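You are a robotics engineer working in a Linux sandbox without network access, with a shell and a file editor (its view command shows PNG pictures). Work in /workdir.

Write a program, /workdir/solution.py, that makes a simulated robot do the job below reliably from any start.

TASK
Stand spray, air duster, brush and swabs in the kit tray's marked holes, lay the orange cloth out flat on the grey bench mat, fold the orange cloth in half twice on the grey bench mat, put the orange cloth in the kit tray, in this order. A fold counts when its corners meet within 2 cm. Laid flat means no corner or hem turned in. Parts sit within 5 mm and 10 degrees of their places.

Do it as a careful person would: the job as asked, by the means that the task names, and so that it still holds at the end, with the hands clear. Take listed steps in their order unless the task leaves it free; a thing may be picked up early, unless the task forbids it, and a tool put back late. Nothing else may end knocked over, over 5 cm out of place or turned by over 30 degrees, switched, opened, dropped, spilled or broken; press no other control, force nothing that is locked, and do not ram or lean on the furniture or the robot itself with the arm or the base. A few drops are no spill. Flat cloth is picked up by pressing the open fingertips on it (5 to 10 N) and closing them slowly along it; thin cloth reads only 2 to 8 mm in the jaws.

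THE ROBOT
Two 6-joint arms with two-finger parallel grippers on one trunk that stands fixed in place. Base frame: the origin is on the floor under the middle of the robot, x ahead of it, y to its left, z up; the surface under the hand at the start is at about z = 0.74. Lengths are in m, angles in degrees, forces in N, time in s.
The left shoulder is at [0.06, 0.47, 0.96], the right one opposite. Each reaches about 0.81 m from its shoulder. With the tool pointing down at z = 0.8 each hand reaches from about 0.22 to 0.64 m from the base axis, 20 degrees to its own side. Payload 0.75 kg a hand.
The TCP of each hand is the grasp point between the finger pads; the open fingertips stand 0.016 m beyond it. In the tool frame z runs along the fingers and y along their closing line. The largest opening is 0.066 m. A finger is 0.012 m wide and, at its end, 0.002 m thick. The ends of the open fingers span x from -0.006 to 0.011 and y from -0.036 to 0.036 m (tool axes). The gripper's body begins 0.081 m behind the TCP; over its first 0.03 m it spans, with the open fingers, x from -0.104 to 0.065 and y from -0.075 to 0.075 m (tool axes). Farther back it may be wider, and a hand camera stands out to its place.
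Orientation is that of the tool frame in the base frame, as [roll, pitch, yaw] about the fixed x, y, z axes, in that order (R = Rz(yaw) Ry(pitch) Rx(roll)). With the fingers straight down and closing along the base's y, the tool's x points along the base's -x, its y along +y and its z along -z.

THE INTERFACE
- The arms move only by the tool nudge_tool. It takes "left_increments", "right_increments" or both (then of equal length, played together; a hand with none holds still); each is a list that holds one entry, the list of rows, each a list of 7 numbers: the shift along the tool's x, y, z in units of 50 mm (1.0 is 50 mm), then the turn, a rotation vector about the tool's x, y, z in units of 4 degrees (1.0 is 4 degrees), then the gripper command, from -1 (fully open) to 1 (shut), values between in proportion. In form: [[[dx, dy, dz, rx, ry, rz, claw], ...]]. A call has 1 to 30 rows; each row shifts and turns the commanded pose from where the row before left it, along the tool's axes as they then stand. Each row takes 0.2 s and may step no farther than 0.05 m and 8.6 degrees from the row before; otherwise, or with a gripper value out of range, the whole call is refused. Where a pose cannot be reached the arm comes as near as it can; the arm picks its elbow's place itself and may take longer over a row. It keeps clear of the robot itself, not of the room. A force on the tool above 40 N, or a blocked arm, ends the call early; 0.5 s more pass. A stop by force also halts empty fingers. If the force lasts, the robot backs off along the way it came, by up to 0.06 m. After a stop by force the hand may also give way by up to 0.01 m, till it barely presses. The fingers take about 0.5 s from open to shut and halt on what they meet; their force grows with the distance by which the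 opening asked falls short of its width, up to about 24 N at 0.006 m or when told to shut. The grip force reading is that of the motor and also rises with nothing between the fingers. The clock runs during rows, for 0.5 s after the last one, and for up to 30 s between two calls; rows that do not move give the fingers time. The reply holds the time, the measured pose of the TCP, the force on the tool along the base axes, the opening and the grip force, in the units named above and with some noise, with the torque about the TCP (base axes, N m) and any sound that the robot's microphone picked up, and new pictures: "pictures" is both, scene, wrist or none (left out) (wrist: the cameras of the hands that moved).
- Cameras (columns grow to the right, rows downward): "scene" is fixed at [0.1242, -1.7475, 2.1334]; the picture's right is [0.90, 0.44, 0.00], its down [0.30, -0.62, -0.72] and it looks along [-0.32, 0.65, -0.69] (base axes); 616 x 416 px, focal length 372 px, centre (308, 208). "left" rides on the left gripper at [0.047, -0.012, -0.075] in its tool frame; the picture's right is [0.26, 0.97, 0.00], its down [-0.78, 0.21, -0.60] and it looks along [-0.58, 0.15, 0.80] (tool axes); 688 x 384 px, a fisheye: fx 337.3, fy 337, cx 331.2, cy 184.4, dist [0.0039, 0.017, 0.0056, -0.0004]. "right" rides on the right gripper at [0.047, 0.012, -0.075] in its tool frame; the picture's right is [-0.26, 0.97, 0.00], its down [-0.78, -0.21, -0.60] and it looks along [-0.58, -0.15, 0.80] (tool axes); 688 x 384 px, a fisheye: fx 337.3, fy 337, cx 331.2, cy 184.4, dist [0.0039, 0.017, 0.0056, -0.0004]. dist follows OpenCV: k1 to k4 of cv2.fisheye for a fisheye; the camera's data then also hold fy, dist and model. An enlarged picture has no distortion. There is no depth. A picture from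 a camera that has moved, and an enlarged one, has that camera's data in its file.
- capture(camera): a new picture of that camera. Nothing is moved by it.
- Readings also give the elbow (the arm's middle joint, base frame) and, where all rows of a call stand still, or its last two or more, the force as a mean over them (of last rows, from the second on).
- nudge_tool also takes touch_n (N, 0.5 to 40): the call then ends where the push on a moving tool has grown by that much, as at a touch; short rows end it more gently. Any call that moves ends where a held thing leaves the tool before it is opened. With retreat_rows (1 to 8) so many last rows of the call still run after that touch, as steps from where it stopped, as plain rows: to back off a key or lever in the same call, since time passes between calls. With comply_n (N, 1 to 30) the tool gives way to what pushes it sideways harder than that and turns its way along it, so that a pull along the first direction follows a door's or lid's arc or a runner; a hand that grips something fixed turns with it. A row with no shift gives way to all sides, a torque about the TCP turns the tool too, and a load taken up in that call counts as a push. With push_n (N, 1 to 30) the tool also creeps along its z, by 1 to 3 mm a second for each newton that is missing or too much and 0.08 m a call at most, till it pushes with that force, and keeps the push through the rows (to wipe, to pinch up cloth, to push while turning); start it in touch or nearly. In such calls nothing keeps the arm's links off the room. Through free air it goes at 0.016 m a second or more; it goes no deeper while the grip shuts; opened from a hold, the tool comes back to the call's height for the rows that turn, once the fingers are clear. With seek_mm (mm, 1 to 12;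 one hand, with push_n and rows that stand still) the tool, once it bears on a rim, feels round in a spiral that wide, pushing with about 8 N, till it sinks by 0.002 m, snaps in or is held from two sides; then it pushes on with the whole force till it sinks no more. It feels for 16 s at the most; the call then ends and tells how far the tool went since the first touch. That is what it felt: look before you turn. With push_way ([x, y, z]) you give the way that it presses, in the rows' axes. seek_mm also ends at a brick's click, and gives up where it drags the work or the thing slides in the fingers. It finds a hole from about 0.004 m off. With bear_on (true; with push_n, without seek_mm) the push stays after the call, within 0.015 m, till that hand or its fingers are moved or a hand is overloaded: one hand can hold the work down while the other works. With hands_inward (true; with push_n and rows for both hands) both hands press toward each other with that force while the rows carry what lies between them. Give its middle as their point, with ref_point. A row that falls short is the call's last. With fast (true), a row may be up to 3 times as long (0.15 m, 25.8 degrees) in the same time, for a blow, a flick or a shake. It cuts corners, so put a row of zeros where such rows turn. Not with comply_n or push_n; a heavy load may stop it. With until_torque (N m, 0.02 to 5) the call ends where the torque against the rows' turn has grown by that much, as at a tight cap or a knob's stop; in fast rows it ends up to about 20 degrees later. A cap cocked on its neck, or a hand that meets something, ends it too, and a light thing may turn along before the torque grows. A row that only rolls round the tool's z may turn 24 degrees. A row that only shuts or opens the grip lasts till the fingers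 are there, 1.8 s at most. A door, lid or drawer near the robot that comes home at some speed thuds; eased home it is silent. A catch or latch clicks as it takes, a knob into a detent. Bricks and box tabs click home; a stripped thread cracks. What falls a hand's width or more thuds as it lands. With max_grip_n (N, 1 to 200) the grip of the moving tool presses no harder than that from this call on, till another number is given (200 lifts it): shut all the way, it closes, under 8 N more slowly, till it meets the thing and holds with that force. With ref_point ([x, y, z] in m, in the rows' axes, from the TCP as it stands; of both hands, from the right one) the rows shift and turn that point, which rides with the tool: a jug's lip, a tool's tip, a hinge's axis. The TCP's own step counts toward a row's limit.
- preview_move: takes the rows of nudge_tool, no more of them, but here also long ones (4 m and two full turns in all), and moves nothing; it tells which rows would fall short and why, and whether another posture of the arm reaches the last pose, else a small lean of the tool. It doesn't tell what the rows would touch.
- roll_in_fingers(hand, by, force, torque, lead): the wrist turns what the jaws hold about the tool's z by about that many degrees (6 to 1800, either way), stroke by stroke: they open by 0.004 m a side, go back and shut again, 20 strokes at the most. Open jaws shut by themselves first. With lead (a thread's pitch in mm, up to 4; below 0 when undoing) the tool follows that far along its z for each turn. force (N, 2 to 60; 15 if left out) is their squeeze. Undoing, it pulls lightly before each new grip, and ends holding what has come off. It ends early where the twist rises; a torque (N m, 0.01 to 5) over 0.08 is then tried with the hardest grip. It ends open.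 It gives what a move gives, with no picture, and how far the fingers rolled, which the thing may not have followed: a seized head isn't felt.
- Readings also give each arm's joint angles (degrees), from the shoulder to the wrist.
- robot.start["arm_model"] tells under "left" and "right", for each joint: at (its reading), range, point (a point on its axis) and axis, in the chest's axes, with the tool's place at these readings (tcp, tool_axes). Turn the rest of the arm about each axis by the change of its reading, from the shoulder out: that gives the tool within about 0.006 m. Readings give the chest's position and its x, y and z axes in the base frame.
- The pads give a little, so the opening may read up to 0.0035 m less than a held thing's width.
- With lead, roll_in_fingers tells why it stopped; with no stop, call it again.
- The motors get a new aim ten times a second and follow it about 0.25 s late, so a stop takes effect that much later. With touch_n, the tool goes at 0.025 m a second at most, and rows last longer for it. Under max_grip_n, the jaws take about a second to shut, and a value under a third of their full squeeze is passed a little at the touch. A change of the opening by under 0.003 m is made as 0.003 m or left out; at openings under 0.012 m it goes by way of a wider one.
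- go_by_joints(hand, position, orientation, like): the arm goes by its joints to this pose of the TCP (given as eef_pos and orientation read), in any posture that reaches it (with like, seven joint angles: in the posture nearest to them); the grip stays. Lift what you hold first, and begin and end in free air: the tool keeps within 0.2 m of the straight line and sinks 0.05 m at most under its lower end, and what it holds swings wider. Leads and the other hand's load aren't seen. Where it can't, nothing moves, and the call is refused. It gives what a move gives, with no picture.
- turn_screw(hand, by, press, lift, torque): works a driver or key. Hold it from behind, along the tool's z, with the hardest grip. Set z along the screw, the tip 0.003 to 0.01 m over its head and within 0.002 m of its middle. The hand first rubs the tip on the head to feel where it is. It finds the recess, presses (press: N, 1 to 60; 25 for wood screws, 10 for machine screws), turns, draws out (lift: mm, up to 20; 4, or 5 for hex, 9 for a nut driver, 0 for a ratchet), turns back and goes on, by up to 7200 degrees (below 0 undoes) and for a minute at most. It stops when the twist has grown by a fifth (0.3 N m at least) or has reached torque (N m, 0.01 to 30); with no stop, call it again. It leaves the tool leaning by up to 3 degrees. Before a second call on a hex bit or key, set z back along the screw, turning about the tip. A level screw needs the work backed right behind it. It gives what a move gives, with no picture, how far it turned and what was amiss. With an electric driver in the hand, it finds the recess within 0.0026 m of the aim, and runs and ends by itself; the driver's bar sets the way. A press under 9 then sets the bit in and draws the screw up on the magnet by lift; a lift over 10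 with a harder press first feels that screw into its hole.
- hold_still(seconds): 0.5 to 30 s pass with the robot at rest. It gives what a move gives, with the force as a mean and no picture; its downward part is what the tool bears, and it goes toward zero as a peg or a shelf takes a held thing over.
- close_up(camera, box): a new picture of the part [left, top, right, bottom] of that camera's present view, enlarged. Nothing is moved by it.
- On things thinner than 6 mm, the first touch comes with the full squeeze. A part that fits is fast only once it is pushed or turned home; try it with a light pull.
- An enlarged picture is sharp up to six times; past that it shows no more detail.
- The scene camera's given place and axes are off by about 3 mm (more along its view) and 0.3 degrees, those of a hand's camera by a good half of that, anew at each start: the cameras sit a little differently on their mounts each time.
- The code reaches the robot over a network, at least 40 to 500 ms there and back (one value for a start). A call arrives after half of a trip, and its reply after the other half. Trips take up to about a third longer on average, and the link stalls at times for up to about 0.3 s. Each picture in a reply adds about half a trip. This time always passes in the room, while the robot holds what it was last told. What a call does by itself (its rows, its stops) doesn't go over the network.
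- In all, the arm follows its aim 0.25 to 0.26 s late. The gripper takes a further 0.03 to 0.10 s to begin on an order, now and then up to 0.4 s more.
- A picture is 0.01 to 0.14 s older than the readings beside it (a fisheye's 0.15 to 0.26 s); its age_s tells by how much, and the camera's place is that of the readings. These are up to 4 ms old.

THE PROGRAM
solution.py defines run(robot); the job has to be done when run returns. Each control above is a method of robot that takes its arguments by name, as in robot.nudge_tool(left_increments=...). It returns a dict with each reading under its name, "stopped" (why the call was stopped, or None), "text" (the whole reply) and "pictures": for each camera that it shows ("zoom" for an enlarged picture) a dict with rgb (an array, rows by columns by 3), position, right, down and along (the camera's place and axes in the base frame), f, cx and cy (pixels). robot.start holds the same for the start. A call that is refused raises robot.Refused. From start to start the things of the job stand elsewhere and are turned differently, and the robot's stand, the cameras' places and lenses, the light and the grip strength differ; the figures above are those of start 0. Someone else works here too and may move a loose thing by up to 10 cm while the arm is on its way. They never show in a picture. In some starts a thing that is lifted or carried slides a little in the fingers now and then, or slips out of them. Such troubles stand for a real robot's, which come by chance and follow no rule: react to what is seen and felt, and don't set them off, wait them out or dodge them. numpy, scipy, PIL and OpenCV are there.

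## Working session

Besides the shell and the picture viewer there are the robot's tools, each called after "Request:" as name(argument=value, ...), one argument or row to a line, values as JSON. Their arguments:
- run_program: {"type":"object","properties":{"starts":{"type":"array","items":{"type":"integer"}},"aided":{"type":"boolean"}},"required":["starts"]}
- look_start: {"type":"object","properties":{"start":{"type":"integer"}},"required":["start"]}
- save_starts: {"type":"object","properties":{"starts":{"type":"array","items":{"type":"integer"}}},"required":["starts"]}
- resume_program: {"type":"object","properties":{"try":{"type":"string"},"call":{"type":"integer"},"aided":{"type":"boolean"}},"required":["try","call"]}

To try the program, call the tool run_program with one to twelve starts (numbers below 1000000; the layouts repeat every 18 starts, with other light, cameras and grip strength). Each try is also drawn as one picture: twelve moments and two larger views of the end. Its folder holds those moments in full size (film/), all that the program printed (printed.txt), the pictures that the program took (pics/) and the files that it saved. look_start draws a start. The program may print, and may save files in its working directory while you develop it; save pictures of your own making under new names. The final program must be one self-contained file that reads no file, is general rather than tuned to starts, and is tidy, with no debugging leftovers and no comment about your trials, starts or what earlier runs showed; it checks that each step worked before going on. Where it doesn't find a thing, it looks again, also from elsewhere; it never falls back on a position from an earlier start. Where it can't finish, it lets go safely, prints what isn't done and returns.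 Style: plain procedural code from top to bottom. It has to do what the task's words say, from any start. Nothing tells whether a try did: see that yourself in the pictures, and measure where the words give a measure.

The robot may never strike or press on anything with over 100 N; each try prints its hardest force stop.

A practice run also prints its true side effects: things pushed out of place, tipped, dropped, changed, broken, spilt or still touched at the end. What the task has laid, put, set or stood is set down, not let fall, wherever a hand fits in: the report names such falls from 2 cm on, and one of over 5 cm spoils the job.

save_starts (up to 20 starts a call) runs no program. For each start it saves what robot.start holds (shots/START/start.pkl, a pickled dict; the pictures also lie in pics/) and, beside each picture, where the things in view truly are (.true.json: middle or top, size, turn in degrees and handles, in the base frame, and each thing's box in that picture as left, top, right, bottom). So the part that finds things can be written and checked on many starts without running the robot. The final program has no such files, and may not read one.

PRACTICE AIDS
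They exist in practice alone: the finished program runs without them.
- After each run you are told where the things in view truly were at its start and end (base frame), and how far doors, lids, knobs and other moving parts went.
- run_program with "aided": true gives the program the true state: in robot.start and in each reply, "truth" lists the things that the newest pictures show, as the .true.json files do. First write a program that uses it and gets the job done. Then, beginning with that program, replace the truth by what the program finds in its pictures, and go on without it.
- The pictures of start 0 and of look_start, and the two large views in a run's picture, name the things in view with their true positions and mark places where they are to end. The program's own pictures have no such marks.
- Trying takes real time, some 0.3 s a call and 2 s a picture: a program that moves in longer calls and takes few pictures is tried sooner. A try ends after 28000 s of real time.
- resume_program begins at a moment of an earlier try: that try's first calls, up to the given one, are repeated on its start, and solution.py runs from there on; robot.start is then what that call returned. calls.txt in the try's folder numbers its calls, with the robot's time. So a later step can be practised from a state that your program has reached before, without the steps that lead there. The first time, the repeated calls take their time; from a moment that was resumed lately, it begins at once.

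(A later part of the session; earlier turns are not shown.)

```bash
cd /workdir; ls dev dev/src; wc -l dev/src/*; cat dev/src/p70_cloth.py
```

```text
dev:
an1.py
an10.py
an11.py
an12.py
an13.py
an14.py
an15.py
an16.py
an17.py
an18.py
an19.py
an2.py
an20.py
an21.py
an22.py
an23.py
an24.py
an25.py
an26.py
an27.py
an28.py
an29.py
an3.py
an30.py
an31.py
an32.py
an33.py
an34.py
an4.py
an5.py
an6.py
an7.py
an8.py
an9.py
ba.pkl
ba2.pkl
base0.py
build.py
cache
devtools.py
e1.py
e10.py
e11.py
e12.py
e13.py
e14.py
e15.py
e16.py
e17.py
e18.py
e19.py
e2.py
e20.py
e21.py
e22.py
e23.py
e24.py
e25.py
e26.py
e27.py
e3.py
e4.py
e5.py
e6.py
e7.py
e8.py
e9.py
edges.py
ex.py
ex2.py
ex3.py
fit6.pkl
flip.py
geo.py
lg.py
lib.py
looks.py
m.png
m2.png
mont.py
off.py
r_all.py
r_cloth.py
r_drop.py
r_fold2.py
scenes0.png
scenes1.png
shp.py
src
t_cal.py
wr0.png
x0.pkl
x15.pkl
x6.pkl

dev/src:
p10_base.py
p20_move.py
p30_look.py
p35_survey.py
p40_things.py
p45_room.py
p50_items.py
p60_outline.py
p65_pinch.py
p70_cloth.py
p80_run.py
   195 dev/src/p10_base.py
   118 dev/src/p20_move.py
   353 dev/src/p30_look.py
    34 dev/src/p35_survey.py
   186 dev/src/p40_things.py
   147 dev/src/p45_room.py
   438 dev/src/p50_items.py
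    73 dev/src/p60_outline.py
   216 dev/src/p65_pinch.py
   306 dev/src/p70_cloth.py
    59 dev/src/p80_run.py
  2125 total
# ---------------------------------------------------------------- laying the cloth out

def tray_side():
    """The y of the tray's left side."""
    return to_base(world.tray, box_points(*((-half, half) for half in TRAY_HALF), (0, 0)))[:, 1].max()


def work_centre():
    return np.array([0.43, max(0.0, tray_side() + 0.21), TABLE])


def plan_lift(shape, hem):
    """The best pinches for both hands at the ends of a stretch of the outline, or None."""
    plans = []
    for ends in (hem.ends, hem.ends[::-1]):
        if abs(90 - bearing(ends[0] - ends[1]) % 360) > 120 and bearing(ends[0] - ends[1]) % 360 < 330:
            continue
        ways = [pinches(hand, shape, end, ends[0] - ends[1])[:10] for hand, end in zip(HANDS, ends)]
        for grips in sorted(product(*ways), key=lambda pair: pair[0].cost + pair[1].cost):
            across = grips[0].point - grips[1].point
            swing = (270 - bearing(across)) % 360 - 180
            if (all(abs(grip.yaw + swing + 45 * SIDE[hand]) < 135 for hand, grip in zip(HANDS, grips))
                    and hands_gap(*(tip_pose(grip.point, grip.axes) for grip in grips)) > 0.03):
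                outward = np.cross(across, UP) @ (shape.middle - grips[0].point) < 0
                span = min(norm(first - second) for first in grips[0].tips for second in grips[1].tips)
                plans.append(Bag(grips=dict(zip(HANDS, grips)), swing=swing, outward=outward,
                                 half=(span + hem.length - norm(ends[0] - ends[1])) / 2 + 0.005,
                                 loss=0.5 * (grips[0].cost + grips[1].cost) + 0.0001 * abs(swing) + 0.012 * outward))
                break
    return min(plans, key=lambda plan: plan.loss, default=None)


def lift_and_lay(plan):
    """Hangs the cloth from both hands and draws it out over the mat, with the held hem leading."""
    pinch({hand: (grip.point, grip.axes) for hand, grip in plan.grips.items()})
    glide({hand: [(at_height(grip.point, ABOVE_ALL), grip.axes)] for hand, grip in plan.grips.items()}, 0.03)
    holds = {hand: tool(grip.yaw + plan.swing) for hand, grip in plan.grips.items()}
    frame, half = (0.0, work_centre()[1], 0.0), plan.half
    aside = frame[1] - half - SHOULDER["right"][1]
    if plan.outward:
        far = min(0.61, SHOULDER["right"][0] + np.sqrt(0.68 ** 2 - aside ** 2))
        hang = [(0.40, 0.99, half - 0.01, 0), (0.25, 1.05, half, 0)]
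        lay = [(0.29, 1.02, half, 0), (0.34, 0.97, half, 0), (far - 0.1, 0.83, half, 15), (far, 0.762, half, 25)]
    else:
        far = min(0.66, SHOULDER["right"][0] + np.sqrt(0.715 ** 2 - aside ** 2))
        near = max(0.28, world.mat[0] - MAT_HALF[0] + 0.065)
        hang = [(0.45, 1.0, half - 0.01, 0), (far, 1.05, half, 30)]
        lay = [(far - 0.06, 1.015, half, 25), (near + 0.12, 0.84, half, 0), (near + 0.045, 0.785, half, -20),
               (near, 0.762, half, -25)]
    carry_cloth(frame, hang, holds, rest=2)
    film((0.48, frame[1], 0.9), tag="hang")  #DEV
    carry_cloth(frame, lay, holds)
    unpinch(HANDS, 0.03)
    return to_base(frame, [(lay[-1][0], side * half, TABLE) for side in (1, -1)])


def plan_stroke(shape):
    """The longest way to draw the open cloth along by the corners of its near or its far hem, or None."""
    form = four_corners(shape)
    if shape.cover < 0.83 or form.sides.min() < 0.25 or abs(form.turned) > 15:
        return None
    along = unit(form.corners[1:3].sum(0) - form.corners[::3].sum(0))
    for length, (way, ends) in product((0.08, 0.065, 0.05, 0.035), ((1, [2, 1]), (-1, [3, 0]))):
        corners, plan = form.corners[ends], {}
        for hand, corner in zip(HANDS, corners):
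            outward = np.cross(UP, along) * SIDE[hand]
            near = level_grid(corner[:2] - 0.05, corner[:2] + 0.05, TABLE, CELL).reshape(-1, 3)
            start = near[np.argmin(norm(near - corner + 0.018 * (way * along + outward)) + (depth_in(shape, near) < 0.015))]
            end = corners.mean(0) + length * way * along + (CLOTH / 2 + 0.004) * outward + start - corner
            for pitch, yaw in product(way * np.array([10, 20, 30]), SIDE[hand] * np.array([0, -30, -60])):
                axes = tool(yaw, pitch)
                if hand not in plan and feasible(hand, [tip_pose(point, axes) for point in np.linspace(start, end, 3)], 0.02):
                    plan[hand] = start, end, axes
        if (len(plan) == 2 and norm(corners[0] - corners[1]) > 0.275 and form.bends[ends].min() > 50
                and (abs(to_frame(world.mat, [end for _, end, _ in plan.values()])[:, :2]) < np.subtract(MAT_HALF, 0.035)).all()):
            return plan
    return None


def stroke_out(plan):
    """Slides the cloth along under the fingertips, which pulls out ripples and unrolls what is tucked under behind."""
    for hand in HANDS:
        world.jaws[hand] = 0.014
    hover({hand: (start, axes) for hand, (start, _, axes) in plan.items()}, TABLE + 0.006)
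    for _ in range(6):
        bear_down(HANDS, 4)
        left = {hand: at_height(end - tip(hand), 0) for hand, (_, end, _) in plan.items()}
        log("stroke", [(left[hand][:2] * 1000, round(tip(hand)[2] * 1000, 1), force(hand)) for hand in HANDS])  #DEV
        longest = max(map(norm, left.values()))
        paths = {}
        for hand in HANDS:
            position, axes = true_pose(hand, *world.command[hand])
            ease_off = np.clip(force(hand)[2] - 6, 0, 5) * 0.0006
            paths[hand] = [(position + left[hand] * min(1, 0.04 / longest) + ease_off * UP, axes)]
        if longest < 0.008 or move(paths, 0.01):
            break
    glide({hand: [(tip(hand) + 0.05 * UP, axes)] for hand, (_, _, axes) in plan.items()}, 0.02)


def fetch(shape):
    """Draws the cloth toward the middle of the free mat with one hand."""
    shift = work_centre() - shape.middle
    for point in sorted(shape.outline[::12], key=lambda point: -point @ shift):
        end = np.clip(point + shift, (0.3, work_centre()[1] - 0.12, 0), (0.58, work_centre()[1] + 0.2, 1))
        for hand in sorted(HANDS, key=lambda hand: norm(end - SHOULDER[hand])):
            for grip in pinches(hand, shape, point, np.zeros(3))[:1] if norm((end - SHOULDER[hand])[:2]) < 0.68 else ():
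                log("fetch", hand, grip.point, end)  #DEV
                park(OTHER[hand])
                pinch({hand: (grip.point, grip.axes)})
                high = ABOVE_ALL if room(np.linspace(grip.point, end, 12) + 0.04 * UP).min() < 0.06 else TABLE + 0.04
                glide({hand: [(at_height(grip.point, high), grip.axes), (at_height(end, high), grip.axes),
                              (at_height(end, TABLE + 0.018), grip.axes)]}, 0.025)
                unpinch([hand])
                return
    raise Failed("no hand can get at the orange cloth")


def on_mat(shape):
    return (abs(to_frame(world.mat, shape.outline)[:, :2]) < MAT_HALF).all() and room(shape.outline + 0.01 * UP).min() > 0


def lies_flat(shape, slack):
    """Whether the cloth lies square to the robot as a full square, with no corner or hem turned in."""
    form = four_corners(shape)
    return (on_mat(shape) and (abs(shape.middle - work_centre()) < (0.11, 0.05, 1)).all() and abs(form.turned) < 20
            and shape.cover > 0.95 - 2 * slack and form.bends.min() > 68 - 500 * slack and form.dent < 0.012 + slack
            and form.sides.min() > CLOTH - 0.013 - slack and form.diagonals.min() > np.sqrt(2) * CLOTH - 0.014 - slack)


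def lay_anew(shape, tried):
    """Lifts the cloth by its likeliest hem and lays it, or else fetches it nearer. Returns where the held hem lies."""
    hems = likely_hems(shape)
    # A stretch that was held last time, or missed, without the cloth coming open is less likely a hem.
    for hem in hems:
        hem.score -= (norm(tried[:, :, None] - hem.ends).min(1).max(1) < 0.07).sum() * (0.08 if shape.cover < 0.85 else 0.02)
    hems = sorted(hems, key=lambda hem: -hem.score)[:5]
    value, plan = -1, None
    for hem in hems:
        option = plan_lift(shape, hem) if hem.score - 0.03 > value else None
        if option and hem.score - option.loss > value:
            value, plan = hem.score - option.loss, option
    log("hems", [(round(float(each.score), 3), each.ends[:, :2].round(3).tolist()) for each in hems[:3]], value, plan and (round(float(plan.swing)), bool(plan.outward), float(plan.half), [(g.point[:2].round(3).tolist(), int(g.yaw)) for g in plan.grips.values()]))  #DEV
    if plan is None or (value < hems[0].score - 0.09 and norm(shape.middle - work_centre()) > 0.06 and not world.fetched):
        world.fetched = True
        fetch(shape)
        return tried[:0]
    world.fetched = False
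    try:
        return lift_and_lay(plan)[None]
    except Missed as trouble:
        log("MISSED", trouble)  #DEV
        drop_cloth()
        return np.vstack([tried, [[grip.point for grip in plan.grips.values()]]])


def lay_out(shape):
    """Lays the cloth anew and strokes it out until it is flat. Returns its silhouette."""
    tried, strokes, world.fetched = np.empty((0, 2, 3)), 0, False
    for attempt in range(30):
        if lies_flat(shape, 0.001 * np.clip(attempt - 5, 0, 8)):
            return shape
        DEV.attempts = getattr(DEV, "attempts", 0) + 1  #DEV
        if DEV.attempts > DEV.cap: break  #DEV
        plan = plan_stroke(shape) if strokes < 3 else None
        try:
            if plan:
                strokes += 1
                log("STROKE", [(a[:2].round(3).tolist(), b[:2].round(3).tolist(), tool_angles(h, c).round().tolist()) for h, (a, b, c) in plan.items()])  #DEV
                stroke_out(plan)
            else:
                strokes, tried = 0, lay_anew(shape, tried)
        except Missed as trouble:
            log("MISSED", trouble)  #DEV
            drop_cloth()
        shape = see_cloth(work_centre() + [0.02, 0, 0])
    raise Failed("the orange cloth could not be laid out flat")


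# ---------------------------------------------------------------- folding
# Each fold is made by pinching both ends of its line, so that the halves hang side by side, and
# drawing them out over the mat. The half that ends on top tends to come out longer.

def on_outline(shape, point, way):
    """Where the outline crosses the line that goes from inside through a point."""
    line = point + np.arange(-0.03, 0.03, 0.0005)[:, None] * way
    return line[max(np.count_nonzero(depth_in(shape, line) > CELL / 2) - 1, 0)]


def fold_first(shape):
    """Folds the flat cloth into a strip that lies along x, its open side to the left. Returns its silhouette."""
    corners = four_corners(shape).corners
    middles = {"right": corners[:2].mean(0), "left": corners[2:].mean(0)}
    across = unit(middles["left"] - middles["right"])
    along = np.cross(across, UP)
    points = {hand: on_outline(shape, middles[hand], across * SIDE[hand]) - 0.018 * SIDE[hand] * across - bias * along
              for hand, bias in zip(HANDS, (0.0085, 0.004))}
    here = (*(points["left"] + points["right"])[:2] / 2, np.radians(bearing(along)))
    holds, half = {hand: tool(-90 * SIDE[hand], 8) for hand in HANDS}, CLOTH / 2 - 0.011
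    pinch({hand: (points[hand], turn(UP * here[2]) @ holds[hand]) for hand in HANDS}, 0.05)
    carry_cloth(here, [(0, 0.84, half, 0), (0, 0.91, half, 0)], holds, 0.025)
    there = (0.42, max(0.08, tray_side() + 0.215), -np.pi / 2)
    carry_cloth((0.43, there[1], -np.pi / 4), [(-0.02, 0.915, half, 0)], holds)
    carry_cloth(there, [(-0.1, 0.91, half, 0)], holds, rest=3)
    carry_cloth(there, [(-0.065, 0.875, half, 0), (0.04, 0.785, half, 0), (0.085, 0.76, half, 0)], holds, 0.025)
    unpinch(HANDS)
    return see_cloth(there, 2)


def folded_once(shape):
    form = four_corners(shape)
    return (on_mat(shape) and abs(form.sides[::2] - CLOTH).max() < 0.014 and abs(form.sides[1::2] - 0.154).max() < 0.011
            and max(form.dent, form.bulge) < 0.014 and form.bends.min() > 60)


def bare_lower_hem(point, outward, axes):
    """Draws the upper layer back from a point of the strip's open side, as a pinch takes only what it touches.

    Returns the point of the lower hem that is bare then.
    """
    pinch({"left": (point - 0.016 * outward, axes)}, 0.04, 7, layers=2)
    glide({"left": [(at_height(point - 0.05 * outward, TABLE + 0.034), axes),
                    (at_height(point - 0.075 * outward, TABLE + 0.02), axes)]}, 0.012)
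    unpinch(["left"], 0.025)
    world.jaws["left"] = OPEN
    glide({"left": [(point + 0.04 * outward + 0.1 * UP, axes)]}, 0.02, rest=2)
    DEV.tag = "peeled"  #DEV
    line = at_height(point, TABLE + 0.004) + np.arange(0.02, -0.04, -0.001)[:, None] * outward
    bare = line[cloth_votes([look("left", NEAR)], line)[0] > 0.5]
    log("bare", len(bare) and (bare[0] - point) @ outward, truth_now())  #DEV
    DEV.tag = ""  #DEV
    if not len(bare):
        raise Missed("the cloth's lower hem is not where it was")
    return at_height(bare[0], TABLE)


def fold_second(shape):
    """Folds the strip into a square with its closed corner at the near right. Returns its silhouette."""
    corners = four_corners(shape).corners
    along = unit(corners[1:3].sum(0) - corners[::3].sum(0))
    across = np.cross(UP, along)
    closed = on_outline(shape, corners[:2].mean(0), -across) + 0.010 * along
    opened = on_outline(shape, corners[2:].mean(0), across) + 0.005 * along
    holds = {hand: tool(90 * SIDE[hand], -pitch) for hand, pitch in zip(HANDS, (18, 8))}
    axes = {hand: turn(UP * np.radians(bearing(along))) @ holds[hand] for hand in HANDS}
    points = {"right": closed + 0.013 * across, "left": bare_lower_hem(opened, across, axes["left"]) - 0.009 * across}
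    log("gap", hands_gap(*(tip_pose(points[hand], axes[hand]) for hand in HANDS)))  #DEV
    pinch({hand: (points[hand], axes[hand]) for hand in HANDS}, 0.047, layers=2)
    here = (*(points["left"] + points["right"])[:2] / 2, np.radians(bearing(along)))
    half = norm(points["left"] - points["right"]) / 2 + 0.004
    carry_cloth(here, [(0, 0.84, half, 0), (0, 0.92, half, 0)], holds, 0.025)
    there = (0.42, max(0.04, tray_side() + 0.2), 0.0)
    carry_cloth(there, [(0.085, 0.92, half, 0)], holds, rest=3)
    film((0.48, there[1], 0.85), 0.15, tag="hang2")  #DEV
    carry_cloth(there, [(0.05, 0.885, half, 0), (-0.055, 0.795, half, 10), (-0.11, 0.772, half, 12)], holds, 0.025)
    unpinch(HANDS)
    return see_cloth((0.38, there[1]), 3, 0.34)


def folded_twice(shape):
    form = four_corners(shape)
    return (0.135 < form.sides.min() and form.sides.max() < 0.172 and form.diagonals.max() < 0.232
            and max(form.dent, form.bulge) < 0.016)


# ---------------------------------------------------------------- putting the cloth in the tray

# The way of the cloth's closed corner in the tray's frame: over the left wall, then across the basin.
INTO_TRAY = [(-0.075, 0.16, 0.815), (-0.08, 0.10, 0.825), (-0.07, 0.03, 0.82), (-0.025, -0.04, 0.795), (0.025, -0.072, 0.765)]


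def in_tray(shape):
    local = to_frame(world.tray, shape.outline)
    return (local[:, :2] > -np.add(TRAY_HALF, 0.004)).all() and (local[:, :2] < (RACK_X[0] + 0.012, TRAY_HALF[1] + 0.004)).all()


def draw_into_tray(shape, ahead):
    """Takes the folded cloth by the closed corner, which points ahead, and draws it low over the tray's wall.

    It stays flat that way, so its layers keep their places. Returns its silhouette.
    """
    hand = "right"
    corner = max(four_corners(shape).corners, key=lambda point: point @ ahead)
    ahead = unit(corner - shape.middle)
    park("left")
    world.jaws[hand] = 0.054
    hover({hand: (corner - 0.025 * ahead, tool(bearing(ahead) % 360 - 270, 0, 8))}, TABLE + 0.02)
    shut([hand], 7, -0.3 * ahead)
    log("swept", opening(hand), (tip(hand) - corner) * 1000, truth_now())  #DEV
    way = [point for point in to_base(world.tray, INTO_TRAY) if point[1] < tip(hand)[1] - 0.02]
    way.insert(0, at_height(tip(hand) + 0.03 * unit(way[0] - tip(hand)), tip(hand)[2] + 0.035))
    path, tail = [], tip(hand) - 0.17 * ahead
    for first, second in zip([tip(hand)] + way, way):
        for point in np.linspace(first, second, 20):
            ahead = unit(at_height(point - tail, 0))
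            tail = point - 0.17 * ahead
        path.append((second, tool(bearing(ahead) % 360 - 270, np.interp(to_frame(world.tray, second)[0], (-0.07, 0.025), (0, 14)))))
    glide({hand: path}, 0.02)
    log("drawn", opening(hand), truth_now())  #DEV
    unpinch([hand], 0.04)
    views = watch(to_base(world.tray, (-0.04, 0.06, 0)), 0.4, [hand])
    film((world.tray[0] - 0.03, world.tray[1], 0.78), 0.15, "end")  #DEV
    shape = silhouette(views, TABLE + 0.016)
    report(shape)  #DEV
    return shape
```

```bash
cd /workdir; cat dev/src/p65_pinch.py; cat dev/ex3.py; cat dev/e27.py
```

```text
# ---------------------------------------------------------------- handling cloth
# Here a hand's place is that of its fingertips, with the tool's axes.

FINGERTIP = np.array([0.0035, 0, TIP])
WRIST_POINTS = box_points((-0.03, 0.03), (-0.03, 0.03), (-0.23, -0.11))[::3]
ABOVE_ALL = 0.90
PINCH = 0.045


def tip(hand):
    position, axes = pose(hand)
    return position + axes @ FINGERTIP


def tip_pose(point, axes):
    return np.asarray(point, float) - axes @ FINGERTIP, axes


def leaning(hand, point, axes):
    """The pose with the fingertips at a point and the tool leant toward the shoulder no more than reach asks."""
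    hinge = np.cross(unit(at_height(point - SHOULDER[hand], 0)), UP)
    options = []
    for lean in np.radians(sorted(range(-30, 76, 2), key=lambda angle: abs(angle - 0.1))):
        goal = tip_pose(point, turn(hinge * lean) @ axes)
        options.append((ease(hand, *goal), goal))
        if options[-1][0] > 2:
            break
    return max(options, key=lambda option: option[0])[1]


def glide(paths, step=0.035, rest=0):
    """Takes the fingertips of one hand or both through lists of places, leaning the tools as reach asks."""
    last = {hand: (tip(hand), pose(hand)[1]) for hand in paths}
    poses = {hand: [] for hand in paths}
    for goals in zip(*paths.values()):
        goals = {hand: (np.asarray(point, float), axes) for hand, (point, axes) in zip(paths, goals)}
        count = 1 + int(max(max(norm(point - last[hand][0]) / (1.9 * step),
                                norm(tool_angles(hand, axes) - tool_angles(hand, last[hand][1])) / 14)
                            for hand, (point, axes) in goals.items()))
        for hand, goal in goals.items():
            poses[hand] += [leaning(hand, *each) for each in between(hand, last[hand], goal, np.arange(1, count + 1) / count)]
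        last = goals
    for _ in range(4):
        stopped = move(poses, step, rest)
        if not stopped:
            return
        # Cloth that shifts in the jaws ends a call, though it may well be held still.
        if "left the tool" not in stopped:
            break
        done = np.argmin(sum(norm([position - pose(hand)[0] for position, _ in path]) for hand, path in poses.items()))
        poses = {hand: path[done:] for hand, path in poses.items()}
    raise Missed(stopped)


def hands_gap(left, right):
    clouds = [swept(np.vstack([hand_points(0.03)[::2], WRIST_POINTS]), [each])[0] for each in (left, right)]
    return norm(clouds[0][:, None] - clouds[1]).min()


def watching(hand, centre, distance):
    """A place from which the hand's camera has a point in the middle of what the fingers leave free."""
    hinge = np.cross(unit(at_height(centre - SHOULDER[hand], 0) - [0.1, 0, 0]), UP)
    for lean in range(14, 50, 2):
        axes = turn(hinge * np.radians(lean)) @ tool(-10 * SIDE[hand])
        position = centre - axes @ (CAMERA + [0.03, 0, distance])
        if ease(hand, position, axes) > 3:
            break
    return position + axes @ FINGERTIP, axes


def watch(centre, distance, hands=HANDS):
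    """Pictures of a place on the bench from above."""
    paths = {}
    for hand in hands:
        world.jaws[hand] = OPEN
        paths[hand] = [(at_height(tip(hand), max(tip(hand)[2], ABOVE_ALL)), pose(hand)[1]),
                       watching(hand, at_height(centre, TABLE) + [0, 0.045 * SIDE[hand], 0], distance)]
    glide(paths, 0.045, rest=2)
    return [look(hand, OVERVIEW) for hand in hands]


def see_cloth(centre, layers=1, distance=0.47):
    """The cloth's silhouette; where it isn't wholly in view, the hands look from elsewhere too."""
    views = []
    for places in (STOCK_LOOKS, SURVEY[1:5], SECOND_SURVEY):
        DEV.tag = "layers%d" % layers  #DEV
        views += watch(centre, distance)
        DEV.tag = ""  #DEV
        shape = silhouette(views, TABLE + 0.004 * layers)
        if shape is None:
            views += look_round(places)
            shape = silhouette(views, TABLE + 0.004 * layers)
        if shape is not None:
            report(shape)  #DEV
            if shape.whole or places is SECOND_SURVEY:
                return shape
            centre, distance = shape.middle, 0.5
    raise Failed("the orange cloth was not found")


def bear_down(hands, newtons):
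    """Lowers the fingertips until they press with about this force."""
    for _ in range(12):
        rows = {}
        for hand in hands:
            short = newtons - force(hand)[2]
            if short > 0.2 * newtons:
                position, axes = world.command[hand]
                way = UP + 0.5 * unit(at_height(position - SHOULDER[hand], 0)) * (short > 2.5 and force(hand)[2] > 2.5)
                rows[hand] = [(position - way * min(0.004, short * 0.0006), axes, world.jaws[hand])]
        if not rows:
            return
        send(rows)


def hover(goals, z):
    """Brings the fingertips to just over their places, from straight above."""
    paths = {}
    for hand, (point, axes) in goals.items():
        level = max(tip(hand)[2], z + 0.02) if norm((tip(hand) - point)[:2]) < 0.07 else ABOVE_ALL
        paths[hand] = [(at_height(tip(hand), max(tip(hand)[2], level)), pose(hand)[1]),
                       (at_height(point, min(level, ABOVE_ALL)), axes), (at_height(point, min(level, z + 0.05)), axes)]
    glide(paths, 0.04)
    poses = {hand: tip_pose(at_height(point, z), axes) for hand, (point, axes) in goals.items()}
    stopped = move({hand: [(position + 0.008 * UP, axes)] for hand, (position, axes) in poses.items()}, 0.02)
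    if stopped or move({hand: [(position + (position - pose(hand)[0]) * [1, 1, 0], axes)]
                        for hand, (position, axes) in poses.items()}, 0.02):
        raise Missed("the way down to the cloth is blocked")


def shut(hands, push, drift=np.zeros(3)):
    """Shuts the jaws slowly while they press on the cloth; the tool drifts by this much for each metre that they close."""
    for _ in range(4):
        bear_down(hands, push)
        width = max(opening(hand) for hand in hands)
        widths = [*np.arange(width - 0.005, 0.011, -0.005), 0.0]
        if not send({hand: [(world.command[hand][0] + drift * max(width - max(each, 0.012), 0), world.command[hand][1], each)
                            for each in widths] for hand in hands}):
            return


def holds_cloth(hand):
    return 0.0012 < opening(hand) < 0.03


def pinch(goals, width=PINCH, push=9, layers=1):
    """Pinches up the cloth at the given places and lifts it a little."""
    for more in range(3):
        for hand in goals:
            world.jaws[hand] = min(width + 0.007 * more, OPEN)
        hover(goals, TABLE + 0.006 * layers)
        bear_down(goals, push + 2 * more)
        log("down", [(hand, (tip(hand) - at_height(goals[hand][0], TABLE)) * 1000, force(hand)[2]) for hand in goals])  #DEV
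        shut(goals, push + 2 * more)
        glide({hand: [(tip(hand) + 0.025 * UP, axes)] for hand, (_, axes) in goals.items()}, 0.012)
        log("pinched", [opening(hand) for hand in goals])  #DEV
        goals = {hand: goal for hand, goal in goals.items() if not holds_cloth(hand)}
        if not goals:
            return
    raise Missed("the cloth could not be pinched")


def unpinch(hands, width=0.035):
    """Opens the jaws gently and lifts them off the cloth."""
    for hand in hands:
        world.jaws[hand] = max(opening(hand), 0.008)
    set_jaws({hand: width for hand in hands}, rows=round(width / 0.007))
    glide({hand: [(tip(hand) + 0.06 * UP, pose(hand)[1])] for hand in hands}, 0.015)


def drop_cloth():
    """Lowers whatever cloth is still held as far as there is room, and lets go of it."""
    for hand in HANDS:
        if world.jaws[hand] == 0:
            for drop in np.arange(tip(hand)[2] - TABLE - 0.03, 0, -0.02):
                goal = leaning(hand, tip(hand) - drop * UP, pose(hand)[1])
                if ease(hand, *goal) > 0 and route_margin(hand, [pose(hand), goal], hand_points(OPEN), None) > -0.01:
                    move({hand: [goal]}, 0.02)
                    break
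    set_jaws({hand: max(world.jaws[hand], PINCH) for hand in HANDS}, rows=3)


def feasible(hand, poses, width):
    """Whether a hand with this opening can take these poses, clear of everything but the cloth."""
    return (min(ease(hand, position + lift * UP, axes) for position, axes in poses for lift in (0, 0.02)) > 3
            and room(swept(np.vstack([hand_points(width), WRIST_POINTS]), poses)).min() > 0.012)


def pinches(hand, shape, point, hem):
    """Ways to pinch the cloth close to a point of its outline, the best first: those that close across the hem."""
    near = level_grid(point[:2] - 0.06, point[:2] + 0.06, TABLE, CELL).reshape(-1, 3)
    found = []
    for yaw in np.arange(-165, 166, 15) - 45 * SIDE[hand]:
        half = heading(yaw + 90) * PINCH / 2
        fits = near[np.minimum(depth_in(shape, near + half), depth_in(shape, near - half)) > 0.009]
        if not len(fits):
            continue
        centre = fits[np.argmin(norm(fits - point))]
        for pitch in (0, 10, -10, 20, -20, 30, 40):
            goal = tip_pose(centre, tool(yaw, pitch))
            if feasible(hand, [goal], PINCH + 0.01):
                cost = (norm(centre - point) + 0.025 * (heading(yaw + 90) @ unit(hem)) ** 2 + 0.0001 * abs(pitch - 5)
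                        + 0.00008 * max(0, abs(yaw + 45 * SIDE[hand]) - 60))
                found.append(Bag(cost=cost, point=centre, yaw=yaw, axes=goal[1], tips=(centre + half, centre - half)))
                break
    return sorted(found, key=lambda each: each.cost)


def carry_cloth(frame, way, holds, step=0.03, rest=0):
    """Takes both hands along a frame's x, one to each side. A row of the way: x, z, half their span, and pitch."""
    glide({hand: [(to_base(frame, (x, SIDE[hand] * half, z)),
                   turn(UP * frame[2]) @ turn((0, -np.radians(pitch), 0)) @ holds[hand])
                  for x, z, half, pitch in way] for hand in HANDS}, step, rest)
    log("carried", [opening(hand) for hand in HANDS], truth_now())  #DEV


def withdraw(hands, width=0.035):
    for hand in hands:
        world.jaws[hand] = max(opening(hand), 0.008)
    set_jaws({hand: width for hand in hands}, rows=round(width / 0.007))
    glide({hand: [(tip(hand) - 0.05 * pose(hand)[1][:, 2] + 0.005 * UP, pose(hand)[1])] for hand in hands}, 0.015)


def hem_at(point, across):
    steps = np.arange(-0.045, 0.025, 0.0005)
    grid = at_height(point, TABLE + 0.005) + steps[:, None, None] * across + np.linspace(-0.022, 0.022, 9)[:, None] * np.cross(UP, across)
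    return steps[0] + 0.0005 * (cloth_votes([look("left", NEAR)], grid)[0] > 0.5).sum(0)


def rub(plan, width, layers=1, each=None, step=0.04):
    for hand in plan:
        world.jaws[hand] = width
    hover({hand: (start, axes) for hand, (start, _, axes) in plan.items()}, TABLE + 0.003 * (layers + 1))
    for _ in range(12):
        bear_down(plan, 4)
        paths = {}
        log("rub", [(((end - tip(hand))[:2] * 1000).round(1).tolist(), round(float(tip(hand)[2]) * 1000, 1), float(force(hand)[2])) for hand, (_, end, _) in plan.items()], truth_now())  #DEV
        if each: each()
        for hand, (start, end, _) in plan.items():
            way, left = unit(end - start), at_height(end - tip(hand), 0)
            if left @ way > 0.002:
                position, axes = true_pose(hand, *world.command[hand])
                ease_off = np.clip(force(hand)[2] - 6, 0, 5) * 0.0006
                paths[hand] = [(position + way * min(left @ way + 0.001, step) + 0.7 * (left - way * (left @ way)) + ease_off * UP, axes)]
        if not paths or move(paths, 0.01):
            break
def fold2(shape):
    corners = four_corners(shape).corners
    along = unit(corners[1:3].sum(0) - corners[::3].sum(0))
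    across = np.cross(UP, along)
    closed = on_outline(shape, corners[:2].mean(0), -across)
    opened = on_outline(shape, corners[2:].mean(0), across)
    holds = {hand: tool(90 * SIDE[hand], -pitch) for hand, pitch in zip(HANDS, (10, 18))}
    axes = {hand: turn(UP * np.radians(bearing(along))) @ holds[hand] for hand in HANDS}
    world.jaws['left'] = 0.044
    hover({'left': (opened + 0.03 * across, axes['left'])}, TABLE + 0.004)
    bear_down(['left'], 4)
    z0 = tip('left')[2]
    log('touch', z0, force('left'))
    glide({"left": [(opened + 0.035 * across + 0.07 * UP, axes['left'])]}, 0.02, rest=2)
    log('hem', hem_at(opened, across) * 1000)
    rub({'right': (closed + 0.026 * across, closed + 0.006 * across, axes['right'])}, 0.05, 2, lambda: log('hem', hem_at(opened, across) * 1000), 0.015)
    look('right', WIDE)
    bare = opened + across * hem_at(opened, across).mean()
    for out, up in ((0.035, 0.05), (0.035, 0.035), (0.028, 0.018), (0.016, 0.010), (0.003, 0.008), (-0.011, 0.008)):
        settle({'left': tip_pose(at_height(bare + out * across, z0 + up), axes['left'])}, tries=1)
        log('slid', (tip('left') - at_height(bare, z0)) * 1000, force('left'))
        if out < 0.01: look('left', WIDE)
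    bear_down(['left'], 9)
    log('down', (tip('left') - at_height(bare, z0)) * 1000, force('left'), (tip('right') - closed) * 1000, truth_now())
    look('left', WIDE)
    shut(['left'], 9)
    log('left', opening('left'), truth_now())
    pinch({'right': (closed + 0.004 * across, axes['right'])}, 0.047, layers=2)
    log('shut', opening('left'), opening('right'), truth_now())
    look('left', WIDE); look('right', WIDE)
    points = {hand: tip(hand) for hand in HANDS}
    here = (*(points["left"] + points["right"])[:2] / 2, np.radians(bearing(along)))
    half = norm((points["left"] - points["right"])[:2]) / 2 + 0.004
    log('half', half)
    carry_cloth(here, [(0, 0.84, half, 0), (0, 0.93, half, 0)], holds, 0.025)
    there = (0.46, max(0.04, tray_side() + 0.2), 0.0)
    carry_cloth(there, [(0.085, 0.92, half, 5)], holds, rest=3)
    look('left', WIDE)
    film((0.55, there[1], 0.85), 0.15, tag="hang2")
    carry_cloth(there, [(0.05, 0.885, half, 10), (-0.055, 0.795, half, 15), (-0.10, 0.772, half, 15)], holds, 0.025)
    look('left', WIDE)
    withdraw(HANDS)
    log('laid', truth_now())
    rub({hand: (to_base(there, (-0.055, SIDE[hand] * 0.052, TABLE)), to_base(there, (-0.10, SIDE[hand] * 0.052, TABLE)), holds[hand]) for hand in HANDS}, 0.02, 4, None, 0.01)
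    look('left', WIDE)
    glide({hand: [(tip(hand) + 0.05 * UP, holds[hand])] for hand in HANDS}, 0.02)
    return see_cloth((0.42, there[1]), 3, 0.34)


def run(robot):
    resumed(robot)
    stock()
    shape = fold2(see_cloth((0.42, 0.06), 2))
```

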